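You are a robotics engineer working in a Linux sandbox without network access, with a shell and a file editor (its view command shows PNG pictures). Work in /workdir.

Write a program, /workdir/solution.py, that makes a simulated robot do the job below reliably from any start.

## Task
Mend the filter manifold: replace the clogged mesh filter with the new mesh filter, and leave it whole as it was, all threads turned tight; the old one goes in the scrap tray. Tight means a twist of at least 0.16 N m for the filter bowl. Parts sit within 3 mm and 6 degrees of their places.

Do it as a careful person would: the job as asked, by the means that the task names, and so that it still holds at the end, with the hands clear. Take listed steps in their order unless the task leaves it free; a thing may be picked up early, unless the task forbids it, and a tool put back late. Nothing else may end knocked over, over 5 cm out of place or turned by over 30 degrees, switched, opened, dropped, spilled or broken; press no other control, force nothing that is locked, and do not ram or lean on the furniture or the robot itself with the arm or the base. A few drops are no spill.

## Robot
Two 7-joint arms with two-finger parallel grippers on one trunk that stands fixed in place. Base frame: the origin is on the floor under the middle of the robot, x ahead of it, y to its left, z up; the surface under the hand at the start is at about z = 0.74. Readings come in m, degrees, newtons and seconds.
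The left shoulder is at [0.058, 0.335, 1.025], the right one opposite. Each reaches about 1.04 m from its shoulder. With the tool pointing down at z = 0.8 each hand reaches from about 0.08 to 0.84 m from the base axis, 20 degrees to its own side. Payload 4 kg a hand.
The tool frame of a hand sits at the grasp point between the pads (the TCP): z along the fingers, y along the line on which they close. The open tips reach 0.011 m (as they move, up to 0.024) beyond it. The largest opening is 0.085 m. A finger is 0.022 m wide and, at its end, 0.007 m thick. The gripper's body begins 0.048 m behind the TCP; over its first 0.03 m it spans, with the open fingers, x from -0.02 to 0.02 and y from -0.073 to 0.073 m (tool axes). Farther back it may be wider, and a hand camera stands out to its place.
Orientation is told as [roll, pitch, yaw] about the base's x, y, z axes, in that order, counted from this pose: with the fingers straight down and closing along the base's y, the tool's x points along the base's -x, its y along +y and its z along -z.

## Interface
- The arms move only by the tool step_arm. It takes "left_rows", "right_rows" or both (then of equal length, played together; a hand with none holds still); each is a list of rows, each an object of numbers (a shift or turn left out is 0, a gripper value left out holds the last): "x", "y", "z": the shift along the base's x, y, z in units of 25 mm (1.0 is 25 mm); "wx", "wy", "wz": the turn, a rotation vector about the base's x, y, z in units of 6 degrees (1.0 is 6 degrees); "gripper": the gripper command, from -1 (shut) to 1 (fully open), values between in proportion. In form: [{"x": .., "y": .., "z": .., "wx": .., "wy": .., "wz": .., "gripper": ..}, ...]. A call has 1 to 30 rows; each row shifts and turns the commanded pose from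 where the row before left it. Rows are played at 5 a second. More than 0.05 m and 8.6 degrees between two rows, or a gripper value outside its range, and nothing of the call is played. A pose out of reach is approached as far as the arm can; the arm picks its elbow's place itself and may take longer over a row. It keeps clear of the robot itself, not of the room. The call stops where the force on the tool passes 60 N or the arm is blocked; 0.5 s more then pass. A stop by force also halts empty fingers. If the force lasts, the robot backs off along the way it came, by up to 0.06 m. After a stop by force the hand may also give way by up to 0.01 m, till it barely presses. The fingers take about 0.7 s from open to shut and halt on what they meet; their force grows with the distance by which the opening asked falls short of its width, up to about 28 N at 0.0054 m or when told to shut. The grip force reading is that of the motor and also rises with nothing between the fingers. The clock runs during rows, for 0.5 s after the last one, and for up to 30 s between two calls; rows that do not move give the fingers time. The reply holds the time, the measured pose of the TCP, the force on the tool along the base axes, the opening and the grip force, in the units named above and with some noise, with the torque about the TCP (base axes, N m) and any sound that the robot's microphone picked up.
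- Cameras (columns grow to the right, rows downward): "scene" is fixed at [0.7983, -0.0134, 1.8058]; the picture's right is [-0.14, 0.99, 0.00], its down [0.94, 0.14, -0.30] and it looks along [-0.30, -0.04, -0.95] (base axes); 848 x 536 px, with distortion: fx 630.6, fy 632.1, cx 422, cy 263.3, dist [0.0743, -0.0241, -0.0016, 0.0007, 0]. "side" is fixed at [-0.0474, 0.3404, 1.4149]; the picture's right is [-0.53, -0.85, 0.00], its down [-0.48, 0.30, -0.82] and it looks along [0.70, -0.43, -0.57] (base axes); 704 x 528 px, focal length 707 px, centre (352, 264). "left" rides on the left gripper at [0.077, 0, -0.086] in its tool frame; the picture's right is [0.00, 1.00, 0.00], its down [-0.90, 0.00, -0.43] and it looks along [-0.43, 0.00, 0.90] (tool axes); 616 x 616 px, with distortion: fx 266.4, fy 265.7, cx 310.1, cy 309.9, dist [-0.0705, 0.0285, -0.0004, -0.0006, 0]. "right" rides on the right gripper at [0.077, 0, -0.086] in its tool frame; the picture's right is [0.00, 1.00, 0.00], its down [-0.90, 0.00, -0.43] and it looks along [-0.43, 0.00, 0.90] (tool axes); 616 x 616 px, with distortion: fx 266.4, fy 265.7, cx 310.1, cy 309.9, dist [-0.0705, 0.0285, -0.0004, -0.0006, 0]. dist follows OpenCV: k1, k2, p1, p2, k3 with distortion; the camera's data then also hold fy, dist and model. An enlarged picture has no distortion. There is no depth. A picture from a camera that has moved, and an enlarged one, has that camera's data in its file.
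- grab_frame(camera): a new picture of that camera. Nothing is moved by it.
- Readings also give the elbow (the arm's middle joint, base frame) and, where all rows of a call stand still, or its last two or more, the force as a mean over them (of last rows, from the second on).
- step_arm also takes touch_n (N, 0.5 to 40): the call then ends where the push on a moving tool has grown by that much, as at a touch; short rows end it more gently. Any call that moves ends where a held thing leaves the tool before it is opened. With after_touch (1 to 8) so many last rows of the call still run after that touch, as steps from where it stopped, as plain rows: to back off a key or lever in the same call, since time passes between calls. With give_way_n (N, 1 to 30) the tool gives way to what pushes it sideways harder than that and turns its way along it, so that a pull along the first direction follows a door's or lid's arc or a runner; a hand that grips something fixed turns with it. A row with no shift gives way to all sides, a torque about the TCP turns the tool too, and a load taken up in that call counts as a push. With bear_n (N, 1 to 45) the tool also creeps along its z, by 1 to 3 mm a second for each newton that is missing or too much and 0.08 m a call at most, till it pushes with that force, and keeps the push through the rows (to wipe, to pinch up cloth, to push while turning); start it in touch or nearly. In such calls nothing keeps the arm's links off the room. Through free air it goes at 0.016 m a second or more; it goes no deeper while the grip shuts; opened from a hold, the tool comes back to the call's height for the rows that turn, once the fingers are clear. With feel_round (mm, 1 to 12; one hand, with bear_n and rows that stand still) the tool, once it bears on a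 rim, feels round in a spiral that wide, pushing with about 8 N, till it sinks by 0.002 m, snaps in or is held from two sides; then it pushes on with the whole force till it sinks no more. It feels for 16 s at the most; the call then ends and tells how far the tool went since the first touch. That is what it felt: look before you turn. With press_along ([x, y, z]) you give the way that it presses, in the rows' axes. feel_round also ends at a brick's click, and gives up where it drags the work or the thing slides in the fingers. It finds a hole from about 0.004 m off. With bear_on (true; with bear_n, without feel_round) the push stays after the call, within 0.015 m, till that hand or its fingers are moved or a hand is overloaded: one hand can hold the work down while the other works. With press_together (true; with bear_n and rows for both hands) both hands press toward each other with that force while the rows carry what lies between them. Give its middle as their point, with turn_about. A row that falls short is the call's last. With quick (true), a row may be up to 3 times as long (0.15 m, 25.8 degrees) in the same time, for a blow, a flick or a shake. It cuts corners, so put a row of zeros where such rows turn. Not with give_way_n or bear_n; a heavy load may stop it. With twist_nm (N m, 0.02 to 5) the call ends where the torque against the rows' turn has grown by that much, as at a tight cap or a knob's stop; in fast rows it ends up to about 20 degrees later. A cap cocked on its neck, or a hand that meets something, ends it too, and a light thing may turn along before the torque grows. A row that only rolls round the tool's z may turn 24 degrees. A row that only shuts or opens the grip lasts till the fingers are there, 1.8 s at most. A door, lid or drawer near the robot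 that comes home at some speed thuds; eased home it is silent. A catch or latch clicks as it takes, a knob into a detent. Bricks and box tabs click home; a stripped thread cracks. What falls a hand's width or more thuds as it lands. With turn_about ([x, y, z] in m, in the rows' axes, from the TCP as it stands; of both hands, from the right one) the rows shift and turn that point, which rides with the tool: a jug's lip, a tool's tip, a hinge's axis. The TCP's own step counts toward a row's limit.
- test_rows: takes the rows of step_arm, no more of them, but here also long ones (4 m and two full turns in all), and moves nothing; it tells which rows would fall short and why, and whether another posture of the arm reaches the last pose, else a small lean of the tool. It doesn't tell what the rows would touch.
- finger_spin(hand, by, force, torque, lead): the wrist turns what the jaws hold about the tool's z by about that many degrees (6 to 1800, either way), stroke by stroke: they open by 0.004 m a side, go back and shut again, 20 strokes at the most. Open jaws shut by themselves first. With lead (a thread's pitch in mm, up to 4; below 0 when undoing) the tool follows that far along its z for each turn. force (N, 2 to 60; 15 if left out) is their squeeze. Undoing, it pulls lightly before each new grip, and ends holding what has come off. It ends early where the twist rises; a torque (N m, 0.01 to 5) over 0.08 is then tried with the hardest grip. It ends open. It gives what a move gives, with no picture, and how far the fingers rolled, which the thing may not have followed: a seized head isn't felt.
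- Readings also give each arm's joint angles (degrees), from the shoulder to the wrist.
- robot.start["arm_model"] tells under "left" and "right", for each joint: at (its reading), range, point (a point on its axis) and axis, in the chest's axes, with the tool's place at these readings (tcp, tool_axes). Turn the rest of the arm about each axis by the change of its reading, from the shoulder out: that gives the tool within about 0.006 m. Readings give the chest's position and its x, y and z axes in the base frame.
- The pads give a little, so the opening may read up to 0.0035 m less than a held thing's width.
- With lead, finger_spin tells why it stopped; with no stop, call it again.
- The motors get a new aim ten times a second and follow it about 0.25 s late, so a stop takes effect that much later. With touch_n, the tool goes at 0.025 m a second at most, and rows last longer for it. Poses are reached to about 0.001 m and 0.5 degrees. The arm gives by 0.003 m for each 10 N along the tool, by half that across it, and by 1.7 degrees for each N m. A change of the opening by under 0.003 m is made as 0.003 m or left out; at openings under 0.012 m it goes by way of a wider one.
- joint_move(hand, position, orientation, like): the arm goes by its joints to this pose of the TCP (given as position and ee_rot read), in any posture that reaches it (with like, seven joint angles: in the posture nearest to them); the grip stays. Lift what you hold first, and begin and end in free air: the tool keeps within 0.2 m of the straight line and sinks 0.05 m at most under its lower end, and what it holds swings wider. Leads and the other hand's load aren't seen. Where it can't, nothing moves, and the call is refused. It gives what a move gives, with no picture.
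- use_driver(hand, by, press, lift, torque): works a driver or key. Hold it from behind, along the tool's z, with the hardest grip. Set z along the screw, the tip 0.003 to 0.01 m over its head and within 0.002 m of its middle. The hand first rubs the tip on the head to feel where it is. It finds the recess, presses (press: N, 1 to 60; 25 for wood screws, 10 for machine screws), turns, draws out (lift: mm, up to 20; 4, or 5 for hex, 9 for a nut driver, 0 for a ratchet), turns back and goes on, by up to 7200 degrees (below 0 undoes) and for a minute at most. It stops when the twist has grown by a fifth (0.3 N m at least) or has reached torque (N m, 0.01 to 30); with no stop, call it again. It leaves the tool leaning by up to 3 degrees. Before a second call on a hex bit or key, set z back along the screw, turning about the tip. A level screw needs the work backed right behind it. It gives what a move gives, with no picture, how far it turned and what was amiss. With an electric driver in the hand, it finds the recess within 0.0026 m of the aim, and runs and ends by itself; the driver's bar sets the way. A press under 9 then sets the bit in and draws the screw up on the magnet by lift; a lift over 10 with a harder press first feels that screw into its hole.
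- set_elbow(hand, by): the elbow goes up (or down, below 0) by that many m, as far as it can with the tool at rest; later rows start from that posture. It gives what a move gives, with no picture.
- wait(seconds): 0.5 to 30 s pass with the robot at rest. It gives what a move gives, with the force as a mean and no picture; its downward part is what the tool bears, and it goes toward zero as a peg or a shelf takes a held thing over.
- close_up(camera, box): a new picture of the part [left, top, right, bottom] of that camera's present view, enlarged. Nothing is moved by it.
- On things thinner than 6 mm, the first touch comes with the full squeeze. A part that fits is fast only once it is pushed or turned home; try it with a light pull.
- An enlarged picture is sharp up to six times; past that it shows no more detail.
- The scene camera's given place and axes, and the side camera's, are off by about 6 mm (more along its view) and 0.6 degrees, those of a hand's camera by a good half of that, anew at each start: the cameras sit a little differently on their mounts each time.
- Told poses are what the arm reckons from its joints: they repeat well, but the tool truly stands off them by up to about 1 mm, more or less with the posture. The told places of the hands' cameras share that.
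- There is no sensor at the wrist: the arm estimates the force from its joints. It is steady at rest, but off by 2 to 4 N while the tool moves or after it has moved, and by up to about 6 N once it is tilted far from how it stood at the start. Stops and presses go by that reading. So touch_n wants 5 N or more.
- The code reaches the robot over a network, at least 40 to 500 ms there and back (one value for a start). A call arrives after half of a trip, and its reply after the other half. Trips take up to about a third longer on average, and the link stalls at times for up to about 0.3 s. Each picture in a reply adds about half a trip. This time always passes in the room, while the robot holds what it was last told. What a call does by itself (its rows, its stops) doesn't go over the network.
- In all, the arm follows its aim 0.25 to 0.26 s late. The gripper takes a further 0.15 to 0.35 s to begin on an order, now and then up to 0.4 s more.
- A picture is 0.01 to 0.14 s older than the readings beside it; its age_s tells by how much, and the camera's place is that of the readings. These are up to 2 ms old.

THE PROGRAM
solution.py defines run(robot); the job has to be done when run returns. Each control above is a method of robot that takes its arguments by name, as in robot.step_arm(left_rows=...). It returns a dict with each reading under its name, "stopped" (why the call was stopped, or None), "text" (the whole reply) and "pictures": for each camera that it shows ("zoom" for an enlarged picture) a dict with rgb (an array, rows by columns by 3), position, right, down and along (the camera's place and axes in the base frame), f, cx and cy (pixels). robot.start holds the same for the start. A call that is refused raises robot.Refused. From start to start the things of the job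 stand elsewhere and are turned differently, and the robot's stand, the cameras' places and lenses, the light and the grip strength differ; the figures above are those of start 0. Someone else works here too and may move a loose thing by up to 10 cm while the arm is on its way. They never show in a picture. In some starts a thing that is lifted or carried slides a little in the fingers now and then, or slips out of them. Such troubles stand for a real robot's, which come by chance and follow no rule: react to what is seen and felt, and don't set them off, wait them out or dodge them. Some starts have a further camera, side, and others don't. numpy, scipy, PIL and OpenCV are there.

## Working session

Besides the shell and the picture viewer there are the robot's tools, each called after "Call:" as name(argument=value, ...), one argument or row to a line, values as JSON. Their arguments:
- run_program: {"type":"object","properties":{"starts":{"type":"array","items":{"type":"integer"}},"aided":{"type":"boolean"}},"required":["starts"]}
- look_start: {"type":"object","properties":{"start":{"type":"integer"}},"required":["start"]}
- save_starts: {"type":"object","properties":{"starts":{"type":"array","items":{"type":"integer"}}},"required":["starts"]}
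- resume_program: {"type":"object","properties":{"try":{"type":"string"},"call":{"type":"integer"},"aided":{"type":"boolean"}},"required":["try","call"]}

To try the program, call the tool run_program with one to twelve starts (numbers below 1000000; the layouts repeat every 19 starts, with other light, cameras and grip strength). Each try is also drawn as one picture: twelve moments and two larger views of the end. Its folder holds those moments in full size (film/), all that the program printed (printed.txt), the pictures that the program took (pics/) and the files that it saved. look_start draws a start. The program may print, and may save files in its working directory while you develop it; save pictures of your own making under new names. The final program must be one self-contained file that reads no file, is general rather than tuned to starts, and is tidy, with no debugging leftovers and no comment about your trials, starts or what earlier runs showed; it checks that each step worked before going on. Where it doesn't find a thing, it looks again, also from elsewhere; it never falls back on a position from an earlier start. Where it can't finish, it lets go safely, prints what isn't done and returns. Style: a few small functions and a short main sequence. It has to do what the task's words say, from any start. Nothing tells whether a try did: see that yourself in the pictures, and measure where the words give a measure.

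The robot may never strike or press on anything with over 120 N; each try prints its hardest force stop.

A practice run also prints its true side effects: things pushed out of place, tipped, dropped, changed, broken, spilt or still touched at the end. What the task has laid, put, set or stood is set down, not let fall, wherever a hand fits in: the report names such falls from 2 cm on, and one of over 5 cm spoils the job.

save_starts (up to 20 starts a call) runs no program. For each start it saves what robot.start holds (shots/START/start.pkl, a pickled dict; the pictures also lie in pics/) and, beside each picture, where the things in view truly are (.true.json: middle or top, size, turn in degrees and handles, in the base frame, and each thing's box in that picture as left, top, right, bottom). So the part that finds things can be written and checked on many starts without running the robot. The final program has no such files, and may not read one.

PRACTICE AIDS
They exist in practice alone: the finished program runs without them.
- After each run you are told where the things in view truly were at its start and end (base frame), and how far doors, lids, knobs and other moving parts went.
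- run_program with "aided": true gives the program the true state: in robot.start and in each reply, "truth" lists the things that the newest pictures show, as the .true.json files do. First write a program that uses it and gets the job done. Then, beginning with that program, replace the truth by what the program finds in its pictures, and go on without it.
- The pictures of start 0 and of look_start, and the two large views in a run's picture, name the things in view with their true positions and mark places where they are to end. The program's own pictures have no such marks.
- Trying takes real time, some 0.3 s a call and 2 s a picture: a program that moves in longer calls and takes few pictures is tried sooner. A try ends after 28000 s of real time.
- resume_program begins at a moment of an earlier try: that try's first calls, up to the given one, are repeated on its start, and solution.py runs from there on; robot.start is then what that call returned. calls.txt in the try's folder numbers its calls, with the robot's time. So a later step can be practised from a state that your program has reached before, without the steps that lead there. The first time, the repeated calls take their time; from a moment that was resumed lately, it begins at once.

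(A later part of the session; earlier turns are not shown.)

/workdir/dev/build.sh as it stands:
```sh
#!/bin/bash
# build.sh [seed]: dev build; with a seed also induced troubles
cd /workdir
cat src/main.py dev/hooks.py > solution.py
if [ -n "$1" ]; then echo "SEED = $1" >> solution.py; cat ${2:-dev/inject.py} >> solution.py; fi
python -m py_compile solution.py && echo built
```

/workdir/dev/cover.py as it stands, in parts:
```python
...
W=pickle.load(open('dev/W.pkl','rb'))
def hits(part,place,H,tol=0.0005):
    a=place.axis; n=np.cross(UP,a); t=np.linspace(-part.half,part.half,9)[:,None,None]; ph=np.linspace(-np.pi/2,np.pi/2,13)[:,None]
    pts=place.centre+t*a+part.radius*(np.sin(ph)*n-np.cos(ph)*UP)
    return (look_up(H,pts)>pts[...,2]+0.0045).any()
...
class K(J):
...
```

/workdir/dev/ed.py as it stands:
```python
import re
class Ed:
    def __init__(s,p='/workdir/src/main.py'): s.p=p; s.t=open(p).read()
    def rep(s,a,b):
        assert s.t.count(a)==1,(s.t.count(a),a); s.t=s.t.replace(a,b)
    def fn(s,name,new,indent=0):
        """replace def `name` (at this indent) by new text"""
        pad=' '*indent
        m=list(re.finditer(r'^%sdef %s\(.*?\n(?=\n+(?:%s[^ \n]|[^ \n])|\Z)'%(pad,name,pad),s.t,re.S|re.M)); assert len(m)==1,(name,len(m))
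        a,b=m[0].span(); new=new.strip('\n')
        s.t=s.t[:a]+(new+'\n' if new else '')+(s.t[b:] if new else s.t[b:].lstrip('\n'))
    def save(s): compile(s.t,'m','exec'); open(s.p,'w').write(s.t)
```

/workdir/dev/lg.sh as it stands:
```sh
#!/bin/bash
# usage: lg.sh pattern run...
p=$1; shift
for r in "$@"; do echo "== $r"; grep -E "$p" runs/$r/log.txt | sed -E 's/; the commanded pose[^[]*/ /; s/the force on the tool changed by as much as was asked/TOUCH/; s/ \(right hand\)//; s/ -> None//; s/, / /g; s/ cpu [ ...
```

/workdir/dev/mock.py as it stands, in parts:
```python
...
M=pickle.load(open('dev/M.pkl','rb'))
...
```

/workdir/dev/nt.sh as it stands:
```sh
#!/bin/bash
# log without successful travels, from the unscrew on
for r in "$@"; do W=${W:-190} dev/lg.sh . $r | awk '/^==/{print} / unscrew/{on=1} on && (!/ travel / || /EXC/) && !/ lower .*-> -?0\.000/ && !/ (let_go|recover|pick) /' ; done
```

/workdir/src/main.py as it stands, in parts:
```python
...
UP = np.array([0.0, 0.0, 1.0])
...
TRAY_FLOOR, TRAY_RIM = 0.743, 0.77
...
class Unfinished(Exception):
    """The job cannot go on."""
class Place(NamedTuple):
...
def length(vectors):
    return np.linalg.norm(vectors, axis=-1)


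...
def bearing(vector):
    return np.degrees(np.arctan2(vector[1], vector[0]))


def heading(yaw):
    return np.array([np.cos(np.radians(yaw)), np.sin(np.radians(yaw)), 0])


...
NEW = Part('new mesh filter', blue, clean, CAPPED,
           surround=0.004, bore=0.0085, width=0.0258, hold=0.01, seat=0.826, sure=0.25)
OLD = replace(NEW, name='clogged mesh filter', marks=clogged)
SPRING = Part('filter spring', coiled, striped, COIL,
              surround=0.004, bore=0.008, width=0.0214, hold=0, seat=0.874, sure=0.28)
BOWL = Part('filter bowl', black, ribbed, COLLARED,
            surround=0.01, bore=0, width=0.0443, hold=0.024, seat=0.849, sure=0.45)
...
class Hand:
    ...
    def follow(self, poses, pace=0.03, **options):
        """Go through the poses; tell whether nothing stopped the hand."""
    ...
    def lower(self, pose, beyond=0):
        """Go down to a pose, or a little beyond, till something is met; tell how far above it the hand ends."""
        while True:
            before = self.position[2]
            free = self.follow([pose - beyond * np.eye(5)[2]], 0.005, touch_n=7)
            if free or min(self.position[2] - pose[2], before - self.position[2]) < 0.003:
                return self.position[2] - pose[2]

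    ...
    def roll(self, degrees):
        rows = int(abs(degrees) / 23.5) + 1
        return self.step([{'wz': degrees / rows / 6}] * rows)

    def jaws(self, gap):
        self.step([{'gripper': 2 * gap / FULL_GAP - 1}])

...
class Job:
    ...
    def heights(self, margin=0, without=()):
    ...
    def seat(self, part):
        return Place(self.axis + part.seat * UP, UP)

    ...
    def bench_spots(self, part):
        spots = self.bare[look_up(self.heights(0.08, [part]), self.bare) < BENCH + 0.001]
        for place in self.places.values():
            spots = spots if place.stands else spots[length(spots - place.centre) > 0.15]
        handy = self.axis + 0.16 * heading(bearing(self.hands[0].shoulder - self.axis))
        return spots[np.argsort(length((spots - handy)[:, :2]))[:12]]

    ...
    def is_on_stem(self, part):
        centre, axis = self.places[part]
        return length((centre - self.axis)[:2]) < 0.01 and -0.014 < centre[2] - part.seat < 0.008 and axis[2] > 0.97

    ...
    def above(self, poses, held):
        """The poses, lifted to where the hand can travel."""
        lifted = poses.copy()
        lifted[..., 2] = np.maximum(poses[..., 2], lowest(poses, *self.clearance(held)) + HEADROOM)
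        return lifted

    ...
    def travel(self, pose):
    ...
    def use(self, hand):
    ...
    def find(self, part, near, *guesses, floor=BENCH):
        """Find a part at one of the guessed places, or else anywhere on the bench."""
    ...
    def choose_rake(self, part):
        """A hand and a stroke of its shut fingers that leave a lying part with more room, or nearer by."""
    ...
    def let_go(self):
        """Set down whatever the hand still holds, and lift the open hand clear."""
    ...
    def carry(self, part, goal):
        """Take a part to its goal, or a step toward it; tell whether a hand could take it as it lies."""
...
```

```bash
cd /workdir; W=170 dev/lg.sh 'check_grip|feel_in|feel_axis|finger_spin|tighten' 018_start46 018_start48 018_start49 018_start50 018_start51 018_start52 018_start53 018_start55 018_start57 018_start58
```

```text
== 018_start46
165 feel_axis seen [.5749 .0144 .8413] felt [.5751 .015 .] true [.575 .015 .841]
279 check_grip #19 P([.0005 -.0004 .0305]|[-. . -1.000]) match 0.95 err [-0.3 0.1 -0.3] tilt 0/1
304 check_grip #22 P([-.0003 -.0005 .0163]|[. -. -1.000]) match 0.88 err [ 0.1 -0.8 -1. ] tilt 0/1
338 check_grip #26 P([.0021 .0001 .0186]|[-.17 -. -.99]) match 0.50 err [-0.2 0.3 -0.4] tilt 0/0
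370 check_grip #30 P([.0005 -.0001 .019]|[-. . -1.000]) match 0.91 err [ 0.4 0.3 -0.4] tilt 0/0
401 check_grip #33 P([-.0002 .0003 .0176]|[-. . -1.000]) match 0.83 err [ 0.3 0.5 -2.6] tilt 0/1
426 check_grip #36 P([-.0001 .0003 .031]|[. . -1.000]) match 0.98 err [ 0.3 0.6 -0. ] tilt 0/0
 STOP finger_spin the twist at the wrist rose to the torque asked for 234.0 3 [.5749 .0149 .8698] [2.3 -0.4 1.5] 0.05
 STOP finger_spin the twist at the wrist rose to the torque asked for 0.0 2 [.5752 .0146 .8701] [2.5 1.9 -0.9] 0.01
563/1251 tighten -> True dz -0.0001
== 018_start48
154 feel_axis seen [.6736 -.135 .8381] felt [.6744 -.1345 .] true [.675 -.135 .841]
269 check_grip #16 P([-.0002 .0001 .0346]|[.01 . -1.000]) match 0.95 err [-0.5 -0.6 -3.5] tilt 0/0
296 check_grip #19 P([. -.0002 .0204]|[-. . -1.000]) match 0.88 err [-0.9 -0.9 -3.5] tilt 0/0
334 check_grip #23 P([.0024 .0001 .0218]|[-.17 . -.98]) match 0.78 err [-1.3 0.5 -3.4] tilt 0/0
821 check_grip #89 P([.0002 -.0001 .0209]|[-. -. -1.000]) match 0.80 err [-1.4 0.9 -3.2] tilt 0/0
854 check_grip #92 P([-.0001 -.0002 .0205]|[-. . -1.000]) match 0.82 err [-2.1 0.6 -4.5] tilt 0/0
881 check_grip #95 P([-.0001 . .0314]|[. -. -1.000]) match 0.95 err [-1.6 1.4 0.7] tilt 0/1
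 STOP finger_spin the twist at the wrist rose to the torque asked for 222.0 3 [.6748 -.1342 .8692] [1.7 0.1 -1.5] 0.06
 STOP finger_spin the twist at the wrist rose to the torque asked for 1.0 2 [.6748 -.1339 .8693] [2.5 0.9 -1.9] 0.06
1029/1789 tighten -> True dz 0.0004
== 018_start49
153 feel_axis seen [.5748 -.1354 .8412] felt [.5746 -.1344 .] true [.575 -.135 .841]
266 check_grip #16 P([-.0001 -.0004 .0329]|[. -. -1.000]) match 0.96 err [-0.9 0. -0.7] tilt 0/0
292 check_grip #19 P([.0002 .0001 .0155]|[-. -. -1.000]) match 0.89 err [-0.3 0.8 0.7] tilt 0/0
324 check_grip #23 P([-.0001 -. .0172]|[-. -. -1.000]) match 0.83 err [-0.1 0.5 -0.1] tilt 0/0
404 check_grip #33 P([.0004 . .0184]|[-. -. -1.000]) match 0.92 err [-0.4 0.4 0.5] tilt 0/1
434 check_grip #36 P([.0005 -. .0165]|[-. . -1.000]) match 0.85 err [-0.7 0.5 -1.5] tilt 0/0
460 check_grip #39 P([-.0002 -. .0317]|[. . -1.000]) match 0.98 err [-1.4 0.7 0.3] tilt 0/0
 STOP finger_spin the twist at the wrist rose to the torque asked for 218.0 3 [.5746 -.1348 .8701] [-0.2 -0.1 -1.7] 0.0
 STOP finger_spin the twist at the wrist rose to the torque asked for 0.0 2 [.5746 -.1353 .8699] [-2.1 1.2 -2.1] 0.02
599/1206 tighten -> True dz -0.0000
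== 018_start50
172 feel_axis seen [.5756 .0641 .8413] felt [.5748 .0651 .] true [.575 .065 .841]
289 check_grip #20 P([.0007 . .0308]|[-.01 -. -1.000]) match 0.96 err [-0.7 0.1 0. ] tilt 0/0
316 check_grip #23 P([.0002 . .0164]|[. -. -1.000]) match 0.86 err [-0.6 0.3 -0.4] tilt 0/1
356 check_grip #27 P([.0029 .0003 .0175]|[-.34 . -.94]) match 0.72 err [-0.5 0.2 0.3] tilt 0/0
397 check_grip #31 P([-.0002 .0001 .0187]|[. . -1.000]) match 0.79 err [-0.4 -0.1 0.9] tilt 0/0
430 check_grip #34 P([.0002 .0001 .0165]|[. -. -1.000]) match 0.79 err [-0.3 0.2 -0.5] tilt 0/0
456 check_grip #37 P([.0006 -.0005 .0323]|[-.01 . -1.000]) match 0.99 err [-0.3 0.3 -0.7] tilt 0/0
 STOP finger_spin the twist at the wrist rose to the torque asked for 234.0 3 [.5747 .0646 .8692] [1.5 0.5 -1.2] -0.16
 STOP finger_spin the twist at the wrist rose to the torque asked for 1.0 2 [.5747 .0648 .8694] [1.4 -0.4 -0.9] -0.07
623/1362 tighten -> True dz -0.0005
== 018_start51
172 feel_axis seen [.6255 .0146 .8411] felt [.6248 .0154 .] true [.625 .015 .841]
292 check_grip #23 P([-.0004 . .0312]|[-. . -1.000]) match 0.96 err [-0. -0.4 -0. ] tilt 0/0
320 check_grip #26 P([-.0001 .0001 .0162]|[. -. -1.000]) match 0.88 err [ 0.1 -0.1 0.7] tilt 0/0
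358 check_grip #30 P([.0035 -. .0173]|[-.34 . -.94]) match 0.60 err [-0.4 -0.2 0.1] tilt 0/0
444 check_grip #40 P([-.0001 .0002 .0211]|[. . -1.000]) match 0.85 err [-0.3 -1.1 -0.7] tilt 0/0
475 check_grip #43 P([.0008 -.0002 .0194]|[-. -. -1.000]) match 0.77 err [-0.2 -0.1 -2. ] tilt 0/0
505 check_grip #46 P([.0001 -.0001 .0311]|[. -. -1.000]) match 0.99 err [-0.5 0.3 0. ] tilt 0/1
 STOP finger_spin the twist at the wrist rose to the torque asked for 222.0 3 [.6247 .0152 .8688] [-0.5 -0.2 -1.2] -0.27
 STOP finger_spin the twist at the wrist rose to the torque asked for 0.0 2 [.6248 .015 .8689] [1.0 0.2 -0.8] -0.11
652/1280 tighten -> True dz -0.0001
== 018_start52
170 feel_axis seen [.5245 -.0357 .8413] felt [.525 -.0347 .] true [.525 -.035 .841]
288 check_grip #16 P([.0007 . .0321]|[. -. -1.000]) match 0.95 err [-0.8 -0.4 -0.9] tilt 0/0
318 check_grip #19 P([.0003 -.0002 .0162]|[.01 . -1.000]) match 0.90 err [-1.1 -0. -0.3] tilt 0/0
354 check_grip #23 P([-.0004 .0001 .0203]|[-. -. -1.000]) match 0.81 err [ 0.1 0.3 -1.6] tilt 0/0
391 check_grip #27 P([. .0003 .0196]|[. . -1.000]) match 0.94 err [ 0.5 -0. -0.8] tilt 0/0
424 check_grip #30 P([-.0006 .0002 .018]|[-.01 . -1.000]) match 0.83 err [-0. 0.2 -2.2] tilt 0/0
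456 check_grip #33 P([.0004 -. .0315]|[. . -1.000]) match 0.99 err [-0.4 0.4 -0.6] tilt 0/1
 STOP finger_spin the twist at the wrist rose to the torque asked for 229.0 3 [.5248 -.0337 .8695] [1.0 -2.5 0.7] 0.32
 STOP finger_spin the twist at the wrist rose to the torque asked for 1.0 2 [.5249 -.0341 .8697] [2.4 -0.4 -1.3] 0.37
608/1219 tighten -> True dz -0.0006
== 018_start53
169 feel_axis seen [.5255 -.0344 .8408] felt [.5255 -.0346 .] true [.525 -.035 .841]
286 check_grip #17 P([.0001 -.0003 .0309]|[. . -1.000]) match 0.97 err [-0.6 0.9 -0. ] tilt 0/0
317 check_grip #20 P([-.0007 .0001 .0181]|[-. -. -1.000]) match 0.92 err [ 0.7 -0.2 -1.3] tilt 0/0
354 check_grip #24 P([.0005 .0001 .0199]|[-. . -1.000]) match 0.76 err [ 0.3 1. -0.8] tilt 0/0
389 check_grip #28 P([.0002 .0004 .0196]|[-. . -1.000]) match 0.89 err [ 0.5 0.8 -1.2] tilt 0/1
423 check_grip #31 P([-.0002 .0001 .0193]|[.01 -. -1.000]) match 0.79 err [ 0.9 -0.5 -4.5] tilt 0/0
452 check_grip #34 P([.0005 .0001 .052]|[. -. -1.000]) match 0.98 err [0.4 1.5 0.5] tilt 0/0
 STOP finger_spin the twist at the wrist rose to the torque asked for 219.0 3 [.5258 -.0349 .869] [0.4 1.6 -2.4] -0.1
 STOP finger_spin the twist at the wrist rose to the torque asked for 0.0 2 [.5259 -.0351 .8689] [1.0 0.2 -0.9] -0.03
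598/1291 tighten -> True dz -0.0002
== 018_start55
175 feel_axis seen [.5748 -.0367 .8412] felt [.575 -.0354 .] true [.575 -.035 .841]
301 check_grip #16 P([-.0006 -. .0314]|[-. . -1.000]) match 0.96 err [-0.2 -0.1 -0.7] tilt 0/0
333 check_grip #19 P([.0007 -.0001 .0166]|[-. -. -1.000]) match 0.90 err [-0.7 -0.9 0.4] tilt 0/0
374 check_grip #23 P([.0024 . .02]|[-.17 -. -.99]) match 0.56 err [ 0.3 -0.5 -0.5] tilt 0/0
413 check_grip #27 P([.0009 -. .0178]|[. . -1.000]) match 0.67 err [-0.2 -0.4 -2. ] tilt 0/0
448 check_grip #30 P([.0001 -.0001 .0172]|[-.01 -. -1.000]) match 0.82 err [ 0.2 -0.7 -2.1] tilt 0/0
480 check_grip #33 P([.0009 .0005 .0302]|[-.01 . -1.000]) match 0.99 err [-0.1 0.2 1.1] tilt 0/0
 STOP finger_spin the twist at the wrist rose to the torque asked for 249.0 3 [.5754 -.037 .8695] [0.3 -0.7 1.2] 0.06
 STOP finger_spin the twist at the wrist rose to the torque asked for 1.0 2 [.5754 -.0371 .8695] [0.8 -1.5 0.4] 0.06
636/1328 tighten -> True dz -0.0002
== 018_start57
165 feel_axis seen [.5755 -.036 .8418] felt [.5751 -.0349 .] true [.575 -.035 .841]
281 check_grip #16 P([.0001 -. .0319]|[-. . -1.000]) match 0.96 err [ 0.4 0.1 -0.4] tilt 0/1
309 check_grip #19 P([-.0003 -. .0163]|[. . -1.000]) match 0.88 err [ 0.3 -0.5 0.2] tilt 0/1
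345 check_grip #23 P([.0016 -. .0173]|[-.18 -. -.98]) match 0.58 err [ 0.6 -0.1 0.8] tilt 1/0
431 check_grip #33 P([-.0006 .0005 .0195]|[. -. -1.000]) match 0.93 err [0.6 0.6 0.1] tilt 0/0
464 check_grip #36 P([.0003 .0005 .0161]|[-. . -1.000]) match 0.83 err [-0.7 0.3 -0.9] tilt 0/0
495 check_grip #39 P([.0001 -. .0312]|[. . -1.000]) match 0.99 err [ 0.3 -0.5 0.3] tilt 1/1
 STOP finger_spin the twist at the wrist rose to the torque asked for 234.0 3 [.5752 -.0348 .8696] [0.9 -1.6 3.0] -0.01
 STOP finger_spin the twist at the wrist rose to the torque asked for 0.0 2 [.5751 -.0345 .8697] [1.0 -0.8 0.7] 0.03
637/1306 tighten -> True dz -0.0003
== 018_start58
163 feel_axis seen [.6261 -.0355 .8414] felt [.625 -.0344 .] true [.625 -.035 .841]
279 check_grip #16 P([.001 . .0316]|[-. -. -1.000]) match 0.96 err [ 0. 1.3 -0.1] tilt 0/0
307 check_grip #19 P([.0002 -. .0164]|[-. . -1.000]) match 0.87 err [0.7 0.7 0.4] tilt 0/0
344 check_grip #23 P([.001 -. .0173]|[-.17 . -.99]) match 0.58 err [0.9 0.6 0.7] tilt 0/0
379 check_grip #27 P([.0008 -.0002 .0196]|[-.17 -. -.99]) match 0.88 err [0.8 0.1 0.8] tilt 0/0
413 check_grip #30 P([-.0006 .0005 .0146]|[.01 . -1.000]) match 0.79 err [-0.1 0.8 1.9] tilt 0/0
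440 check_grip #33 P([.0003 . .0312]|[. . -1.000]) match 0.99 err [-0.4 0.6 0.3] tilt 0/0
 STOP finger_spin the twist at the wrist rose to the torque asked for 233.0 3 [.6247 -.0336 .8697] [-1.7 0.3 -1.4] 0.04
 STOP finger_spin the twist at the wrist rose to the torque asked for 0.0 2 [.6246 -.0335 .8698] [0.4 1.0 -1.6] -0.08
582/1224 tighten -> True dz 0.0002
```

```bash
cd /workdir; cat dev/inject.py; W=200 dev/nt.sh 014_start44 | sed -n 1,60p | grep -A14 'choose clogged' | head -50; cat dev/cover.py | head -60
```

```text
# ======== practice-only troubles, to exercise the recovery
_I = dict(budget=None, drops=0, rng=None)
P_DROP, MAX_DROPS, P_OFF, P_MOVED, P_RAKE = 0.45, 3, 0.2, 0.05, 0.25
def _rng():
    if _I['rng'] is None: _I['rng'] = np.random.default_rng(int(abs(_S['job'].hands[0].robot.start['right_position'][0]) * 1e4) + SEED)
    return _I['rng']
_pick = Job.pick
def _pick2(self, part, plan):
    _pick(self, part, plan)
    _I['budget'] = int(_rng().integers(8, 17)) if _rng().random() < P_DROP and _I['drops'] < MAX_DROPS else None
Job.pick = _pick2
def _inject(robot, k):
    j = _S['job']; key = j.hand.side + '_rows'
    if not j.held or _I['budget'] is None or len(k) > 1 or key not in k: return None
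    rows = k[key]; n = _I['budget']
    if len(rows) <= n: _I['budget'] -= len(rows); return None
    _I['budget'] = None; _I['drops'] += 1
    r = robot.step_arm(**{key: rows[:n] + [dict(rows[n], gripper=2 * (j.held.part.width + 0.007) / FULL_GAP - 1)] + rows[n + 1:n + 3]})
    r = robot.step_arm(**{key: [{'gripper': -1}]}); r['stopped'] = 'INJECTED drop of ' + j.held.part.name
    t = [t for t in robot.grab_frame(camera='scene').get('truth', []) if t['name'] == j.held.part.name]
    log('DROP', j.held.part.name, t and (t[0]['centre'], t[0]['tilt'], t[0]['yaw']))
    return r
_cg = Job.check_grip
def _cg2(self):
    _cg(self)
    if length((self.hand.position - self.axis)[:2]) < 0.03 and _rng().random() < P_OFF:
        d = heading(_rng().uniform(0, 360)) * _rng().uniform(0.0035, 0.006); log('OFFSET', _f(d))
        self.held = Hold(self.held.part, Place(self.held.place.centre + d @ self.hand.axes, self.held.place.axis))
Job.check_grip = _cg2
_ch = Job.choose
def _ch2(self, part, goal):
    if not self.is_on_stem(part) and _rng().random() < P_MOVED:
        d = heading(_rng().uniform(130, 300)) * _rng().uniform(0.02, 0.1); log('MOVED', part.name, _f(d))
        self.places[part] = Place(self.places[part].centre + d, self.places[part].axis)
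    if not self.places[part].stands and part not in _I.setdefault('raked', set()):
        _I['raked'].add(part)
        if _rng().random() < P_RAKE and not goal.has(part) and self.choose_rake(part)[0]: log('FORCED no plan'); return None, None
    return _ch(self, part, goal)
Job.choose = _ch2
433/745 choose clogged in the scrap tray -> (right,([.6238 -.0343 .8443 345 10],0.0498,[.6208 .1706 .743],15,0)) 
441 glance clogged #41 match 0.61 marks 1.00 err [ 0.2 -0.6 0. ] tilt 0/0
DROP clogged mesh filter ([0.595 0.206 0.757] 90 169.0)
 STOP step_arm INJECTED drop of clogged mesh filter [.6206 .0961 .8727] [-0.4 -0.1 -0.3] -0.06
456 travel [.6196 .1703 .816 15 10] -> EXC the clogged mesh filter slipped out [.6206 .0961 .8727 4 10] gap 0.0000 F[-0.4 -0.1 -0.3] j[24 65 -52 45 55 78 124]
456/768 set_down [.6208 .1706 .743] 15 0 -> EXC the clogged mesh filter slipped out 
 seat belief #43 0.00 err [ 30.2 -240.6 69. ] tilt 0/90
 recognise #51 P([.5943 .2061 .7577]|[.18 .98 -.]) belief 0.81 [(0.63 1.0) (0.78 1.0) (0.84 1.0) (0.4 1.0)] err [-0.7 0.1 0.7] tilt 90/90
506 find clogged [.6206 .0961 .8727] 
506 find_again clogged [.6206 .0961 .8727] 
506/888 choose clogged in the scrap tray -> (None,None) 
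541/912 find_tray 
541/914 choose new on the manifold -> (right,([.8086 -.2892 .7972 345 20],0.0498,[.6252 -.0346 .788],345,0)) 
548 glance new #53 match 0.90 marks 1.00 err [-0.7 0. 1.4] tilt 0/0
554 lower [.8086 -.2892 .7972 345 20] -> -4.444e-05 [.8084 -.2901 .7972 -15 20] gap 0.0499 F[-1.2 0.0 0.4] j[-6 65 -34 55 49 53 134]
562 check_grip #54 P([.0025 -.0001 .0205]|[-.35 . -.94]) match 0.86 err [ 1.5 -0.7 -0.7] tilt 0/0
 STOP 26: TOUCH [.621 -.0336 .8452] [1.7 1.8 0.4] 0.09
576 glance new #55 match 0.65 marks 1.00 err [ 1.2 -0.6 0. ] tilt 0/0
576/962 set_down [.6252 -.0346 .788] 345 0 
576/965 choose spring on the manifold -> (right,([.534 -.182 .7673 345 .],0.0454,[.6252 -.0346 .864],345,0)) 
581 glance spring #56 match 0.72 marks 1.00 err [0. 0. 0.7] tilt 0/0
589 lower [.534 -.182 .7673 345 .] -> -0.002528 [.5341 -.1818 .7648 -15 -.4] gap 0.0451 F[-0.7 0.0 -0.6] j[-5 52 -37 94 40 48 115]
596 check_grip #57 P([.0003 .0008 .0144]|[.01 . -1.000]) match 0.84 err [-0.4 1. 0.9] tilt 0/0
DROP filter spring ([0.625 -0.035 0.874] 0 -127.0)
 STOP step_arm INJECTED drop of filter spring [.6254 -.0347 .9229] [0.0 0.3 0.0] 0.05
"""planner coverage on random lying parts"""
import sys; sys.path.insert(0,'dev')
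from mock import *
import collections
W=pickle.load(open('dev/W.pkl','rb'))
def hits(part,place,H,tol=0.0005):
    a=place.axis; n=np.cross(UP,a); t=np.linspace(-part.half,part.half,9)[:,None,None]; ph=np.linspace(-np.pi/2,np.pi/2,13)[:,None]
    pts=place.centre+t*a+part.radius*(np.sin(ph)*n-np.cos(ph)*UP)
    return (look_up(H,pts)>pts[...,2]+0.0045).any()
def roll(part,place,H,d,dist):
    for s in np.arange(0,dist,0.001):
        p=Place(place.centre+0.001*d,place.axis)
        if hits(part,p,H):
            break
        place=p
    return place
class K(J):
    def rake(s,part,stroke):
        s.travel(s.above(stroke[0],None)); w=unit((stroke[-1]-stroke[0])[:3]); p=s.places[part]
        L=abs(w@p.axis)>.7
        s.places[part]=roll(part,p,s.heights(0,[part]),w,0.035 if L else 0.02 if abs(stroke[0,4])<5 else 0.012); s.hops.append('RAKE%s%s t%.0f'%(s.hand.side[0],'L' if L else '',stroke[0,4]))
    def unscrew(s): pass
import os
if os.environ.get('NOB'):
    def mr(s,part):
        hand,stroke=s.choose_rake(part)
        if not hand: raise Unfinished('no rake')
        s.use(hand); s.rake(part,stroke)
    K.make_room=mr
Hand.go_home=lambda h: h.follow([h.home])
def case(i):
    rng=np.random.default_rng(i); k=list(M)[rng.integers(len(M))]; m=M[k]; j=K(m)
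    n=[t for t in W[k][2] if t['name']=='new mesh filter']
    if not n: return
    j.places={p:j.seat(p) for p in (BOWL,SPRING,OLD)}; j.places[NEW]=Place(np.array(n[0]['centre']),UP)
    for p in (BOWL,SPRING): j.places[p]=Place(j.bench_spots(p)[0]+p.half*UP,UP)
    part=[BOWL,SPRING,OLD,NEW][i%4]
    if part is not OLD: j.places[OLD]=Place(j.tray[0]+.781*UP,UP)
    if part in (SPRING,BOWL): j.places[NEW]=j.seat(NEW)
    if part is BOWL: j.places[SPRING]=j.seat(SPRING)
    H=j.heights(0,[part])
    while True:
        p=Place(j.axis+np.r_[rng.normal([-.03,0],.1),BENCH+part.radius],heading(rng.uniform(0,360)))
        if not hits(part,p,H) and p.centre[0]>.25 and look_up(H,p.centre)<.75: break
    p=roll(part,p,H,np.cross(UP,p.axis),rng.exponential(.12))
    if p.centre[0]<.22: return
    j.places[part]=p; t=time.time(); ok=True
    try: j.bring([part],j.scrap if part is OLD else j.manifold)
    except (Mishap,Unfinished) as e: j.hops.append('FAIL '+str(e)[:22]); ok=False
    print(i,k[4:],part.name.split()[0][:3] if 'mesh' in part.name else part.name.split()[1],np.round(p.centre[:2],2),np.round((p.centre-j.axis)[:2],2),'%.0f'%bearing(p.axis),'cpu %.0f'%(time.time()-t),' | '.join(j.hops),flush=True)
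    return j,part,ok
if __name__=='__main__':
    for i in eval(sys.argv[1]): case(i)
```

```bash
cd /workdir; cat > /tmp/e3.py <<'EOF'
import sys; sys.path.insert(0,'dev')
from ed import Ed
e=Ed()
e.rep("""                if isinstance(mishap, Slip) and goal is not self.aside and goal.has(part):
                    self.carry(part, goal)  # it is to be set down there, not to fall in
        return bool(plan)
""","""                if isinstance(mishap, Slip) and goal is not self.aside and goal.has(part):
                    self.set_anew(part, goal)
        return bool(plan)

    def set_anew(self, part, goal):
        \"\"\"Take up a part that has fallen into its goal, and set it down there with care.\"\"\"
        for _ in range(4):
            if self.carry(part, goal) or not self.make_room(part):
                return
""")
e.fn('make_room','''
    def make_room(self, part):
        """Move a loose part that crowds this one, or else rake this one out; tell whether either could be done."""
        centre, room = self.places[part].centre, 0.085 if self.places[part].stands else 0.145
        for other in (BOWL, NEW, SPRING):
            crowds = other is not part and length(self.places[other].centre - centre) < room
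            if crowds and not self.is_on_stem(other) and self.carry(other, self.aside):
                return True
        hand, stroke = self.choose_rake(part)
        if hand:
            self.use(hand)
            self.rake(part, stroke)
        return bool(hand)
''',4)
e.fn('rake','''
    def rake(self, part, stroke):
        hand, (centre, axis) = self.hand, self.places[part]
        with suppress(Mishap):
            self.travel(self.above(stroke[0], None))
            hand.jaws(0)
            hand.lower(stroke[0])
            hand.follow(stroke[1:], 0.004, touch_n=20)
        self.let_go()
        self.find(part, centre, Place(centre + (stroke[-1] - stroke[0])[:3] / 2, axis))
''',4)
e.rep("""            if not self.carry(part, goal):
                self.make_room(part)
""","""            if not (self.carry(part, goal) or self.make_room(part)):
                raise Unfinished(f'no hand can take the {part.name} as it lies')
""")
e.save()
EOF
python /tmp/e3.py; dev/build.sh; awk 'length>120' src/main.py; cat dev/mock.py; cat > dev/t12.py <<'EOF'
import sys; sys.path.insert(0,'dev')
from cover import *
def case(i):
    rng=np.random.default_rng(i); k=list(M)[rng.integers(len(M))]; m=M[k]; j=K(m)
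    n=[t for t in W[k][2] if t['name']=='new mesh filter']
    if not n: return
    j.places={p:j.seat(p) for p in (BOWL,SPRING,OLD)}; j.places[NEW]=Place(np.array(n[0]['centre']),UP)
    for p in (BOWL,SPRING): j.places[p]=Place(j.bench_spots(p)[0]+p.half*UP,UP)
    part=OLD; H=j.heights(0,[part])
    while True:
        p=Place(j.tray[0]+np.r_[rng.uniform(-.05,.05,2),TRAY_FLOOR+part.radius],heading(rng.uniform(0,360)))
        if not hits(part,p,H): break
    p=roll(part,p,H,np.cross(UP,p.axis),rng.exponential(.12))
    j.places[part]=p; t=time.time()
    j.set_anew(part,j.scrap)
    print(i,k[4:],np.round(p.centre[:2],2),np.round((p.centre-j.tray[0])[:2],3),'%.0f'%bearing(p.axis),'cpu %.0f'%(time.time()-t),' | '.join(j.hops),flush=True)
for i in eval(sys.argv[1]): case(i)
EOF
(timeout 500 python dev/t12.py 'range(0,14)' > /tmp/a.txt 2>&1 & timeout 500 python dev/t12.py 'range(14,28)' > /tmp/b.txt 2>&1; wait); cat /tmp/a.txt /tmp/b.txt
```

```text
built
import sys,time,pickle; sys.path.insert(0,'src')
import main
from main import *
M=pickle.load(open('dev/M.pkl','rb'))
class Robot:
    class Refused(Exception): pass
    def __init__(s):
        s.p={'right':np.array([.36,-.48,1.12]),'left':np.array([.36,.48,1.12])}
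        s.R={'right':Rotation.from_euler('z',-50,degrees=True),'left':Rotation.from_euler('z',50,degrees=True)}
        s.g={'right':.085,'left':.085}; s.t=0; s.width=0; s.start=s.reply(); s.start['pictures']={'left':None,'right':None}; s.trace=[]
    def reply(s):
        r={'stopped':None,'clock':s.t,'fingers rolled':0}
        for h in s.p: r.update({h+'_position':s.p[h].tolist(),h+'_ee_rot':s.R[h].as_euler('xyz',degrees=True).tolist(),h+'_finger_gap':s.g[h]})
        return r
    def step_arm(s,touch_n=None,bear_n=None,feel_round=None,press_along=None,**k):
        (h,rows),=k.items(); h=h[:-5]
        for r in rows:
            d=np.array([r.get(a,0) for a in 'xyz'])*.025; w=np.array([r.get('w'+a,0) for a in 'xyz'])*6
            assert length(d)<=.05 and (length(w)<=8.6 or length(w[:2])<1e-6),(d,w)
            s.p[h]=s.p[h]+d; s.R[h]=Rotation.from_rotvec(w,degrees=True)*s.R[h]; s.t+=.2
            if 'gripper' in r: s.g[h]=max((r['gripper']+1)/2*.085,s.width)
        s.t+=.7
        return s.reply()
import warnings; warnings.filterwarnings('ignore')
_lo=Hand.lower; Hand.lower=lambda s,p,beyond=0:_lo(s,p)
class J(Job):
    verbose=False
    def __init__(s,m):
        s.robot=Robot(); super().__init__(s.robot); s.fixtures=m['H'].astype(np.float32); s.fixtures[s.fixtures<.7405]=BENCH
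        build_up(s.fixtures,slab(np.zeros(3), 0, (-0.1, 0.17), (-0.6, 0.6), 0.9))
        s.axis,s.tray,s.bare=m['axis'],m['tray'],m['bare']; s.hops=[]
        for h in s.hands: h.first_views=[1]; h.reply=s.robot.start
    def glance(s,p): pass
    def check_grip(s): pass
    def find_tray(s): pass
    def pick(s,part,plan):
        s.robot.width=part.width; super().pick(part,plan)
        s.hops.append('%s%s t%.0f y%.0f>%.0f o%.0f'%(s.hand.side[0],part.name.split()[-1][:3],plan.grasp[4],wrapped(plan.grasp[3]),s.held.poses([plan.spot],[0],plan.lean)[0,4],(plan.opening-part.width)*500)+('L' if plan.lean else ''))
    def recover(s,part): raise
if __name__=='__main__':
    W=pickle.load(open('dev/W.pkl','rb'))
    for k,m in M.items():
        j=J(m); n=[t for t in W[k][2] if t['name']=='new mesh filter']
        if not n: continue
        j.places={p:j.seat(p) for p in (BOWL,SPRING,OLD)}; j.places[NEW]=Place(np.array(n[0]['centre']),UP); t=time.time()
        try:
            j.bring([BOWL,SPRING],j.aside); j.discard(); j.bring([NEW,SPRING,BOWL],j.manifold)
        except (Mishap,Unfinished) as e: j.hops.append('FAIL '+str(e))
        print(k,np.round(j.axis[:2],2),'sim %.0f cpu %.0f'%(j.robot.t,time.time()-t),' | '.join(j.hops),flush=True)
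0 start4 [0.56 0.16] [0.026 0.012] -23 cpu 3 rfil t10 y-23>10 o12L
1 start10 [0.72 0.11] [0.024 0.015] -62 cpu 3 lfil t0 y118>0 o12L
2 start19 [0.63 0.18] [ 0.03  -0.019] -132 cpu 2 rfil t-20 y-132>-20 o5L
3 start19 [0.57 0.17] [-0.025 -0.028] 155 cpu 9 RAKEr t15 | rfil t-20 y155>-20 o12L
4 start17 [0.64 0.19] [ 0.041 -0.002] -71 cpu 10 RAKEr t-20 | lfil t0 y109>0 o12L
5 start16 [0.57 0.2 ] [0.027 0.001] 103 cpu 3 rfil t20 y103>20 o12L
6 start1 [0.62 0.18] [-0.021 -0.019] 135 cpu 3 lfil t0 y135>0 o12L
7 start7 [0.57 0.14] [-0.02   0.042] 2 cpu 15 RAKEr t15 | RAKEr t0 | rfil t0 y-178>0 o12L
8 start17 [0.6  0.17] [-0.    -0.023] -142 cpu 3 rfil t-20 y-142>-20 o12L
9 start1 [0.65 0.21] [0.005 0.015] -80 cpu 2 rfil t-40 y-80>-40 o12L
10 start18 [0.58 0.17] [-0.018 -0.022] -142 cpu 2 rfil t-10 y-142>-10 o12L
11 start15 [0.54 0.22] [-0.003  0.024] 10 cpu 3 rfil t-10 y-170>-10 o5L
12 start14 [0.52 0.18] [-0.025 -0.012] 163 cpu 2 rfil t0 y-17>0 o12L
13 start4 [0.58 0.15] [0.048 0.004] -95 cpu 14 RAKEr t15 | RAKEr t15 | rfil t0 y85>0 o12L
14 start2 [0.59 0.2 ] [0.049 0.008] -86 cpu 17 RAKEr t-20 | RAKEr t15 | rfil t20 y94>20 o12L
15 start7 [0.59 0.13] [-0.009  0.037] -9 cpu 18 RAKEr t15 | RAKEr t0 | rfil t0 y-9>0 o12L
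16 start11 [0.57 0.11] [-0.028  0.019] 50 cpu 3 rfil t0 y-130>0 o5L
17 start17 [0.6  0.23] [0.01  0.039] 6 cpu 14 RAKEr t-20 | RAKEr t-20 | rfil t-20 y-174>-20 o12L
18 start4 [0.52 0.17] [-0.007  0.028] 30 cpu 2 rfil t0 y-150>0 o5L
19 start13 [0.67 0.26] [0.025 0.018] -30 cpu 2 lfil t0 y-30>0 o5L
20 start4 [0.53 0.11] [-0.004 -0.04 ] -172 cpu 13 RAKEr t15 | RAKEr t0 | rfil t0 y-172>0 o12L
21 start6 [0.65 0.22] [0.009 0.024] 32 cpu 2 rfil t-20 y-148>-20 o12L
22 start18 [0.6  0.16] [ 0.002 -0.036] -171 cpu 7 RAKEr t15 | rfil t20 y9>20 o5L
23 start0 [0.58 0.21] [-0.02   0.013] 23 cpu 3 rfil t-10 y-157>-10 o12L
24 start8 [0.59 0.21] [-0.008 -0.039] -178 cpu 13 RAKEr t-20 | RAKEr t-20 | rfil t30 y2>30 o12L
25 start11 [0.57 0.1 ] [-0.031  0.006] 50 cpu 2 rfil t-10 y-130>-10 o12L
26 start4 [0.49 0.15] [-0.037  0.007] 63 cpu 2 rfil t-10 y-117>-10 o5L
27 start0 [0.6  0.22] [0.002 0.023] -38 cpu 2 lfil t0 y-38>0 o12L
```

Call:
run_program(
  starts=[59,60,61,62,63,64,65,66,67,68,56,69],
  aided=true,
)

```text
start 59: the program ran to its end; ended at 606 s after 274 calls; force stops 0; side effects: none; picture: runs/019_start59/film.png
truly, at the start (base frame, m): new mesh filter middle [0.387, -0.109, 0.778], turned -125.0 degrees; filter bowl middle [0.525, -0.035, 0.841], turned -90.0 degrees; scrap tray top [0.545, 0.195, 0.743], turned -90.0 degrees; scrap tray middle [0.545, 0.195, 0.755], turned -90.0 degrees
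truly, at the end (base frame, m): new mesh filter middle [0.525, -0.035, 0.826], turned -125.0 degrees; filter bowl middle [0.525, -0.035, 0.841], turned -104.0 degrees; clogged mesh filter middle [0.52, 0.194, 0.782], turned -90.0 degrees; scrap tray top [0.545, 0.195, 0.743], turned -90.0 degrees; scrap tray middle [0.545, 0.195, 0.755], turned -90.0 degrees; leaflet middle [0.834, -0.025, 0.873], turned -71.0 degrees
Done: the new filter is in, the bowl is tight and the old filter is in the scrap tray.

start 60: the program ran to its end; ended at 583 s after 281 calls; force stops 0; side effects: none; picture: runs/019_start60/film.png
truly, at the start (base frame, m): new mesh filter middle [0.703, 0.097, 0.778], turned 17.0 degrees; filter bowl middle [0.675, -0.035, 0.841], turned -90.0 degrees; scrap tray top [0.695, 0.195, 0.743], turned -90.0 degrees
truly, at the end (base frame, m): new mesh filter middle [0.675, -0.035, 0.826], turned 10.0 degrees; filter bowl middle [0.675, -0.035, 0.841], turned -116.0 degrees; clogged mesh filter middle [0.671, 0.193, 0.782], turned -75.0 degrees; scrap tray top [0.695, 0.195, 0.743], turned -90.0 degrees; leaflet middle [0.923, 0.077, 0.873], turned -99.0 degrees; scrap tray middle [0.695, 0.195, 0.755], turned -90.0 degrees
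Done: the new filter is in, the bowl is tight and the old filter is in the scrap tray.

start 61: the program ran to its end; ended at 545 s after 272 calls; force stops 0; side effects: none; picture: runs/019_start61/film.png
truly, at the start (base frame, m): new mesh filter middle [0.459, -0.132, 0.778], turned 12.0 degrees; filter bowl middle [0.525, -0.085, 0.841], turned -90.0 degrees; scrap tray top [0.545, 0.145, 0.743], turned -90.0 degrees; scrap tray middle [0.545, 0.145, 0.755], turned -90.0 degrees
truly, at the end (base frame, m): new mesh filter middle [0.525, -0.086, 0.826], turned -3.0 degrees; filter bowl middle [0.525, -0.085, 0.841], turned -95.0 degrees; clogged mesh filter middle [0.544, 0.145, 0.782], turned -90.0 degrees; scrap tray top [0.545, 0.145, 0.743], turned -90.0 degrees; scrap tray middle [0.545, 0.145, 0.755], turned -90.0 degrees; leaflet middle [0.821, 0.01, 0.873], turned -83.0 degrees
Done: the new filter is in, the bowl is tight and the old filter is in the scrap tray.

start 62: the program ran to its end; ended at 747 s after 386 calls; force stops 0; side effects: none; picture: runs/019_start62/film.png
truly, at the start (base frame, m): new mesh filter middle [0.683, -0.271, 0.778], turned -27.0 degrees; filter bowl middle [0.625, -0.035, 0.841], turned -90.0 degrees; scrap tray top [0.645, 0.195, 0.743], turned -90.0 degrees; scrap tray middle [0.645, 0.195, 0.755], turned -90.0 degrees
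truly, at the end (base frame, m): new mesh filter middle [0.624, -0.034, 0.826], turned -27.0 degrees; filter bowl middle [0.625, -0.035, 0.841], turned -128.0 degrees; clogged mesh filter middle [0.62, 0.17, 0.782], turned -60.0 degrees; scrap tray top [0.645, 0.195, 0.743], turned -90.0 degrees; scrap tray middle [0.645, 0.195, 0.755], turned -90.0 degrees; leaflet middle [0.936, 0.04, 0.873], turned -95.0 degrees
Trying again: the jaws missed the filter spring.
Trying again: the filter bowl slipped out.
Done: the new filter is in, the bowl is tight and the old filter is in the scrap tray.

start 63: the program ran to its end; ended at 572 s after 301 calls; force stops 0; side effects: none; picture: runs/019_start63/film.png
truly, at the start (base frame, m): new mesh filter middle [0.812, -0.29, 0.778], turned 50.0 degrees; filter bowl middle [0.625, -0.035, 0.841], turned -90.0 degrees; scrap tray top [0.645, 0.195, 0.743], turned -90.0 degrees; scrap tray middle [0.645, 0.195, 0.755], turned -90.0 degrees
truly, at the end (base frame, m): new mesh filter middle [0.626, -0.035, 0.826], turned 50.0 degrees; filter bowl middle [0.625, -0.035, 0.841], turned -134.0 degrees; clogged mesh filter middle [0.62, 0.17, 0.782], turned -60.0 degrees; scrap tray top [0.645, 0.195, 0.743], turned -90.0 degrees; scrap tray middle [0.645, 0.195, 0.755], turned -90.0 degrees; leaflet middle [0.929, 0.092, 0.873], turned -93.0 degrees
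Done: the new filter is in, the bowl is tight and the old filter is in the scrap tray.

start 64: the program ran to its end; ended at 557 s after 270 calls; force stops 0; side effects: none; picture: runs/019_start64/film.png
truly, at the start (base frame, m): new mesh filter middle [0.648, -0.253, 0.778], turned 30.0 degrees; filter bowl middle [0.575, -0.135, 0.841], turned -90.0 degrees; scrap tray top [0.595, 0.095, 0.743], turned -90.0 degrees
truly, at the end (base frame, m): new mesh filter middle [0.575, -0.135, 0.826], turned 29.0 degrees; filter bowl middle [0.575, -0.135, 0.841], turned -85.0 degrees; clogged mesh filter middle [0.595, 0.096, 0.782], turned -90.0 degrees; scrap tray top [0.595, 0.095, 0.743], turned -90.0 degrees; scrap tray middle [0.595, 0.095, 0.755], turned -90.0 degrees; leaflet middle [0.909, -0.253, 0.873], turned -80.0 degrees
Done: the new filter is in, the bowl is tight and the old filter is in the scrap tray.

start 65: the program ran to its end; ended at 570 s after 277 calls; force stops 0; side effects: none; picture: runs/019_start65/film.png
truly, at the start (base frame, m): new mesh filter middle [0.634, -0.173, 0.778], turned 2.0 degrees; filter bowl middle [0.575, 0.015, 0.841], turned -90.0 degrees; scrap tray top [0.595, 0.245, 0.743], turned -90.0 degrees; scrap tray middle [0.595, 0.245, 0.755], turned -90.0 degrees
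truly, at the end (base frame, m): new mesh filter middle [0.575, 0.014, 0.826], turned 2.0 degrees; filter bowl middle [0.575, 0.015, 0.841], turned -132.0 degrees; clogged mesh filter middle [0.571, 0.22, 0.782], turned -60.0 degrees; scrap tray top [0.595, 0.245, 0.743], turned -90.0 degrees; leaflet middle [0.822, 0.134, 0.873], turned -90.0 degrees; scrap tray middle [0.595, 0.245, 0.755], turned -90.0 degrees
Done: the new filter is in, the bowl is tight and the old filter is in the scrap tray.

start 66: the program ran to its end; ended at 655 s after 275 calls; force stops 0; side effects: none; picture: runs/019_start66/film.png
truly, at the start (base frame, m): new mesh filter middle [0.487, -0.078, 0.778], turned 74.0 degrees; filter bowl middle [0.525, 0.015, 0.841], turned -90.0 degrees; scrap tray top [0.545, 0.245, 0.743], turned -90.0 degrees; scrap tray middle [0.545, 0.245, 0.755], turned -90.0 degrees; leaflet middle [0.747, -0.08, 0.873], turned -91.0 degrees
truly, at the end (base frame, m): new mesh filter middle [0.525, 0.016, 0.826], turned 89.0 degrees; filter bowl middle [0.525, 0.015, 0.841], turned -99.0 degrees; clogged mesh filter middle [0.544, 0.219, 0.782], turned -75.0 degrees; scrap tray top [0.545, 0.245, 0.743], turned -90.0 degrees; leaflet middle [0.747, -0.08, 0.873], turned -91.0 degrees; scrap tray middle [0.545, 0.245, 0.755], turned -90.0 degrees
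Done: the new filter is in, the bowl is tight and the old filter is in the scrap tray.

start 67: the program ran to its end; ended at 616 s after 275 calls; force stops 0; side effects: none; picture: runs/019_start67/film.png
truly, at the start (base frame, m): new mesh filter middle [0.602, -0.118, 0.778], turned 69.0 degrees; filter bowl middle [0.675, -0.135, 0.841], turned -90.0 degrees; scrap tray top [0.695, 0.095, 0.743], turned -90.0 degrees; scrap tray middle [0.695, 0.095, 0.755], turned -90.0 degrees
truly, at the end (base frame, m): new mesh filter middle [0.675, -0.136, 0.826], turned 69.0 degrees; filter bowl middle [0.675, -0.135, 0.841], turned -135.0 degrees; clogged mesh filter middle [0.668, 0.095, 0.782], turned -75.0 degrees; scrap tray top [0.695, 0.095, 0.743], turned -90.0 degrees; leaflet middle [0.896, -0.246, 0.873], turned -83.0 degrees; scrap tray middle [0.695, 0.095, 0.755], turned -90.0 degrees
Done: the new filter is in, the bowl is tight and the old filter is in the scrap tray.

start 68: the program ran to its end; ended at 562 s after 281 calls; force stops 0; side effects: none; picture: runs/019_start68/film.png
truly, at the start (base frame, m): new mesh filter middle [0.648, -0.151, 0.778], turned -133.0 degrees; filter bowl middle [0.575, -0.135, 0.841], turned -90.0 degrees; scrap tray top [0.595, 0.095, 0.743], turned -90.0 degrees; scrap tray middle [0.595, 0.095, 0.755], turned -90.0 degrees
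truly, at the end (base frame, m): new mesh filter middle [0.575, -0.135, 0.826], turned -133.0 degrees; filter bowl middle [0.575, -0.135, 0.841], turned -85.0 degrees; clogged mesh filter middle [0.594, 0.095, 0.782], turned -90.0 degrees; scrap tray top [0.595, 0.095, 0.743], turned -90.0 degrees; leaflet middle [0.851, -0.119, 0.873], turned -90.0 degrees; scrap tray middle [0.595, 0.095, 0.755], turned -90.0 degrees
Done: the new filter is in, the bowl is tight and the old filter is in the scrap tray.

start 56: the program ran to its end; ended at 570 s after 281 calls; force stops 0; side effects: none; picture: runs/019_start56/film.png
truly, at the start (base frame, m): new mesh filter middle [0.449, -0.069, 0.778], turned -48.0 degrees; filter bowl middle [0.575, -0.035, 0.841], turned -90.0 degrees; scrap tray top [0.595, 0.195, 0.743], turned -90.0 degrees; scrap tray middle [0.595, 0.195, 0.755], turned -90.0 degrees
truly, at the end (base frame, m): new mesh filter middle [0.574, -0.035, 0.826], turned -47.0 degrees; filter bowl middle [0.575, -0.035, 0.841], turned -87.0 degrees; clogged mesh filter middle [0.595, 0.195, 0.782], turned -60.0 degrees; scrap tray top [0.595, 0.195, 0.743], turned -90.0 degrees; leaflet middle [0.858, 0.037, 0.873], turned -97.0 degrees; scrap tray middle [0.595, 0.195, 0.755], turned -90.0 degrees
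Done: the new filter is in, the bowl is tight and the old filter is in the scrap tray.

start 69: the program ran to its end; ended at 604 s after 287 calls; force stops 0; side effects: none; picture: runs/019_start69/film.png
truly, at the start (base frame, m): new mesh filter middle [0.693, -0.14, 0.778], turned 12.0 degrees; filter bowl middle [0.575, 0.065, 0.841], turned -90.0 degrees; scrap tray top [0.595, 0.295, 0.743], turned -90.0 degrees
truly, at the end (base frame, m): new mesh filter middle [0.575, 0.066, 0.826], turned 27.0 degrees; filter bowl middle [0.575, 0.065, 0.841], turned -112.0 degrees; clogged mesh filter middle [0.57, 0.295, 0.782], turned -60.0 degrees; scrap tray top [0.595, 0.295, 0.743], turned -90.0 degrees; scrap tray middle [0.595, 0.295, 0.755], turned -90.0 degrees; leaflet middle [0.895, -0.033, 0.873], turned -94.0 degrees
Done: the new filter is in, the bowl is tight and the old filter is in the scrap tray.
```

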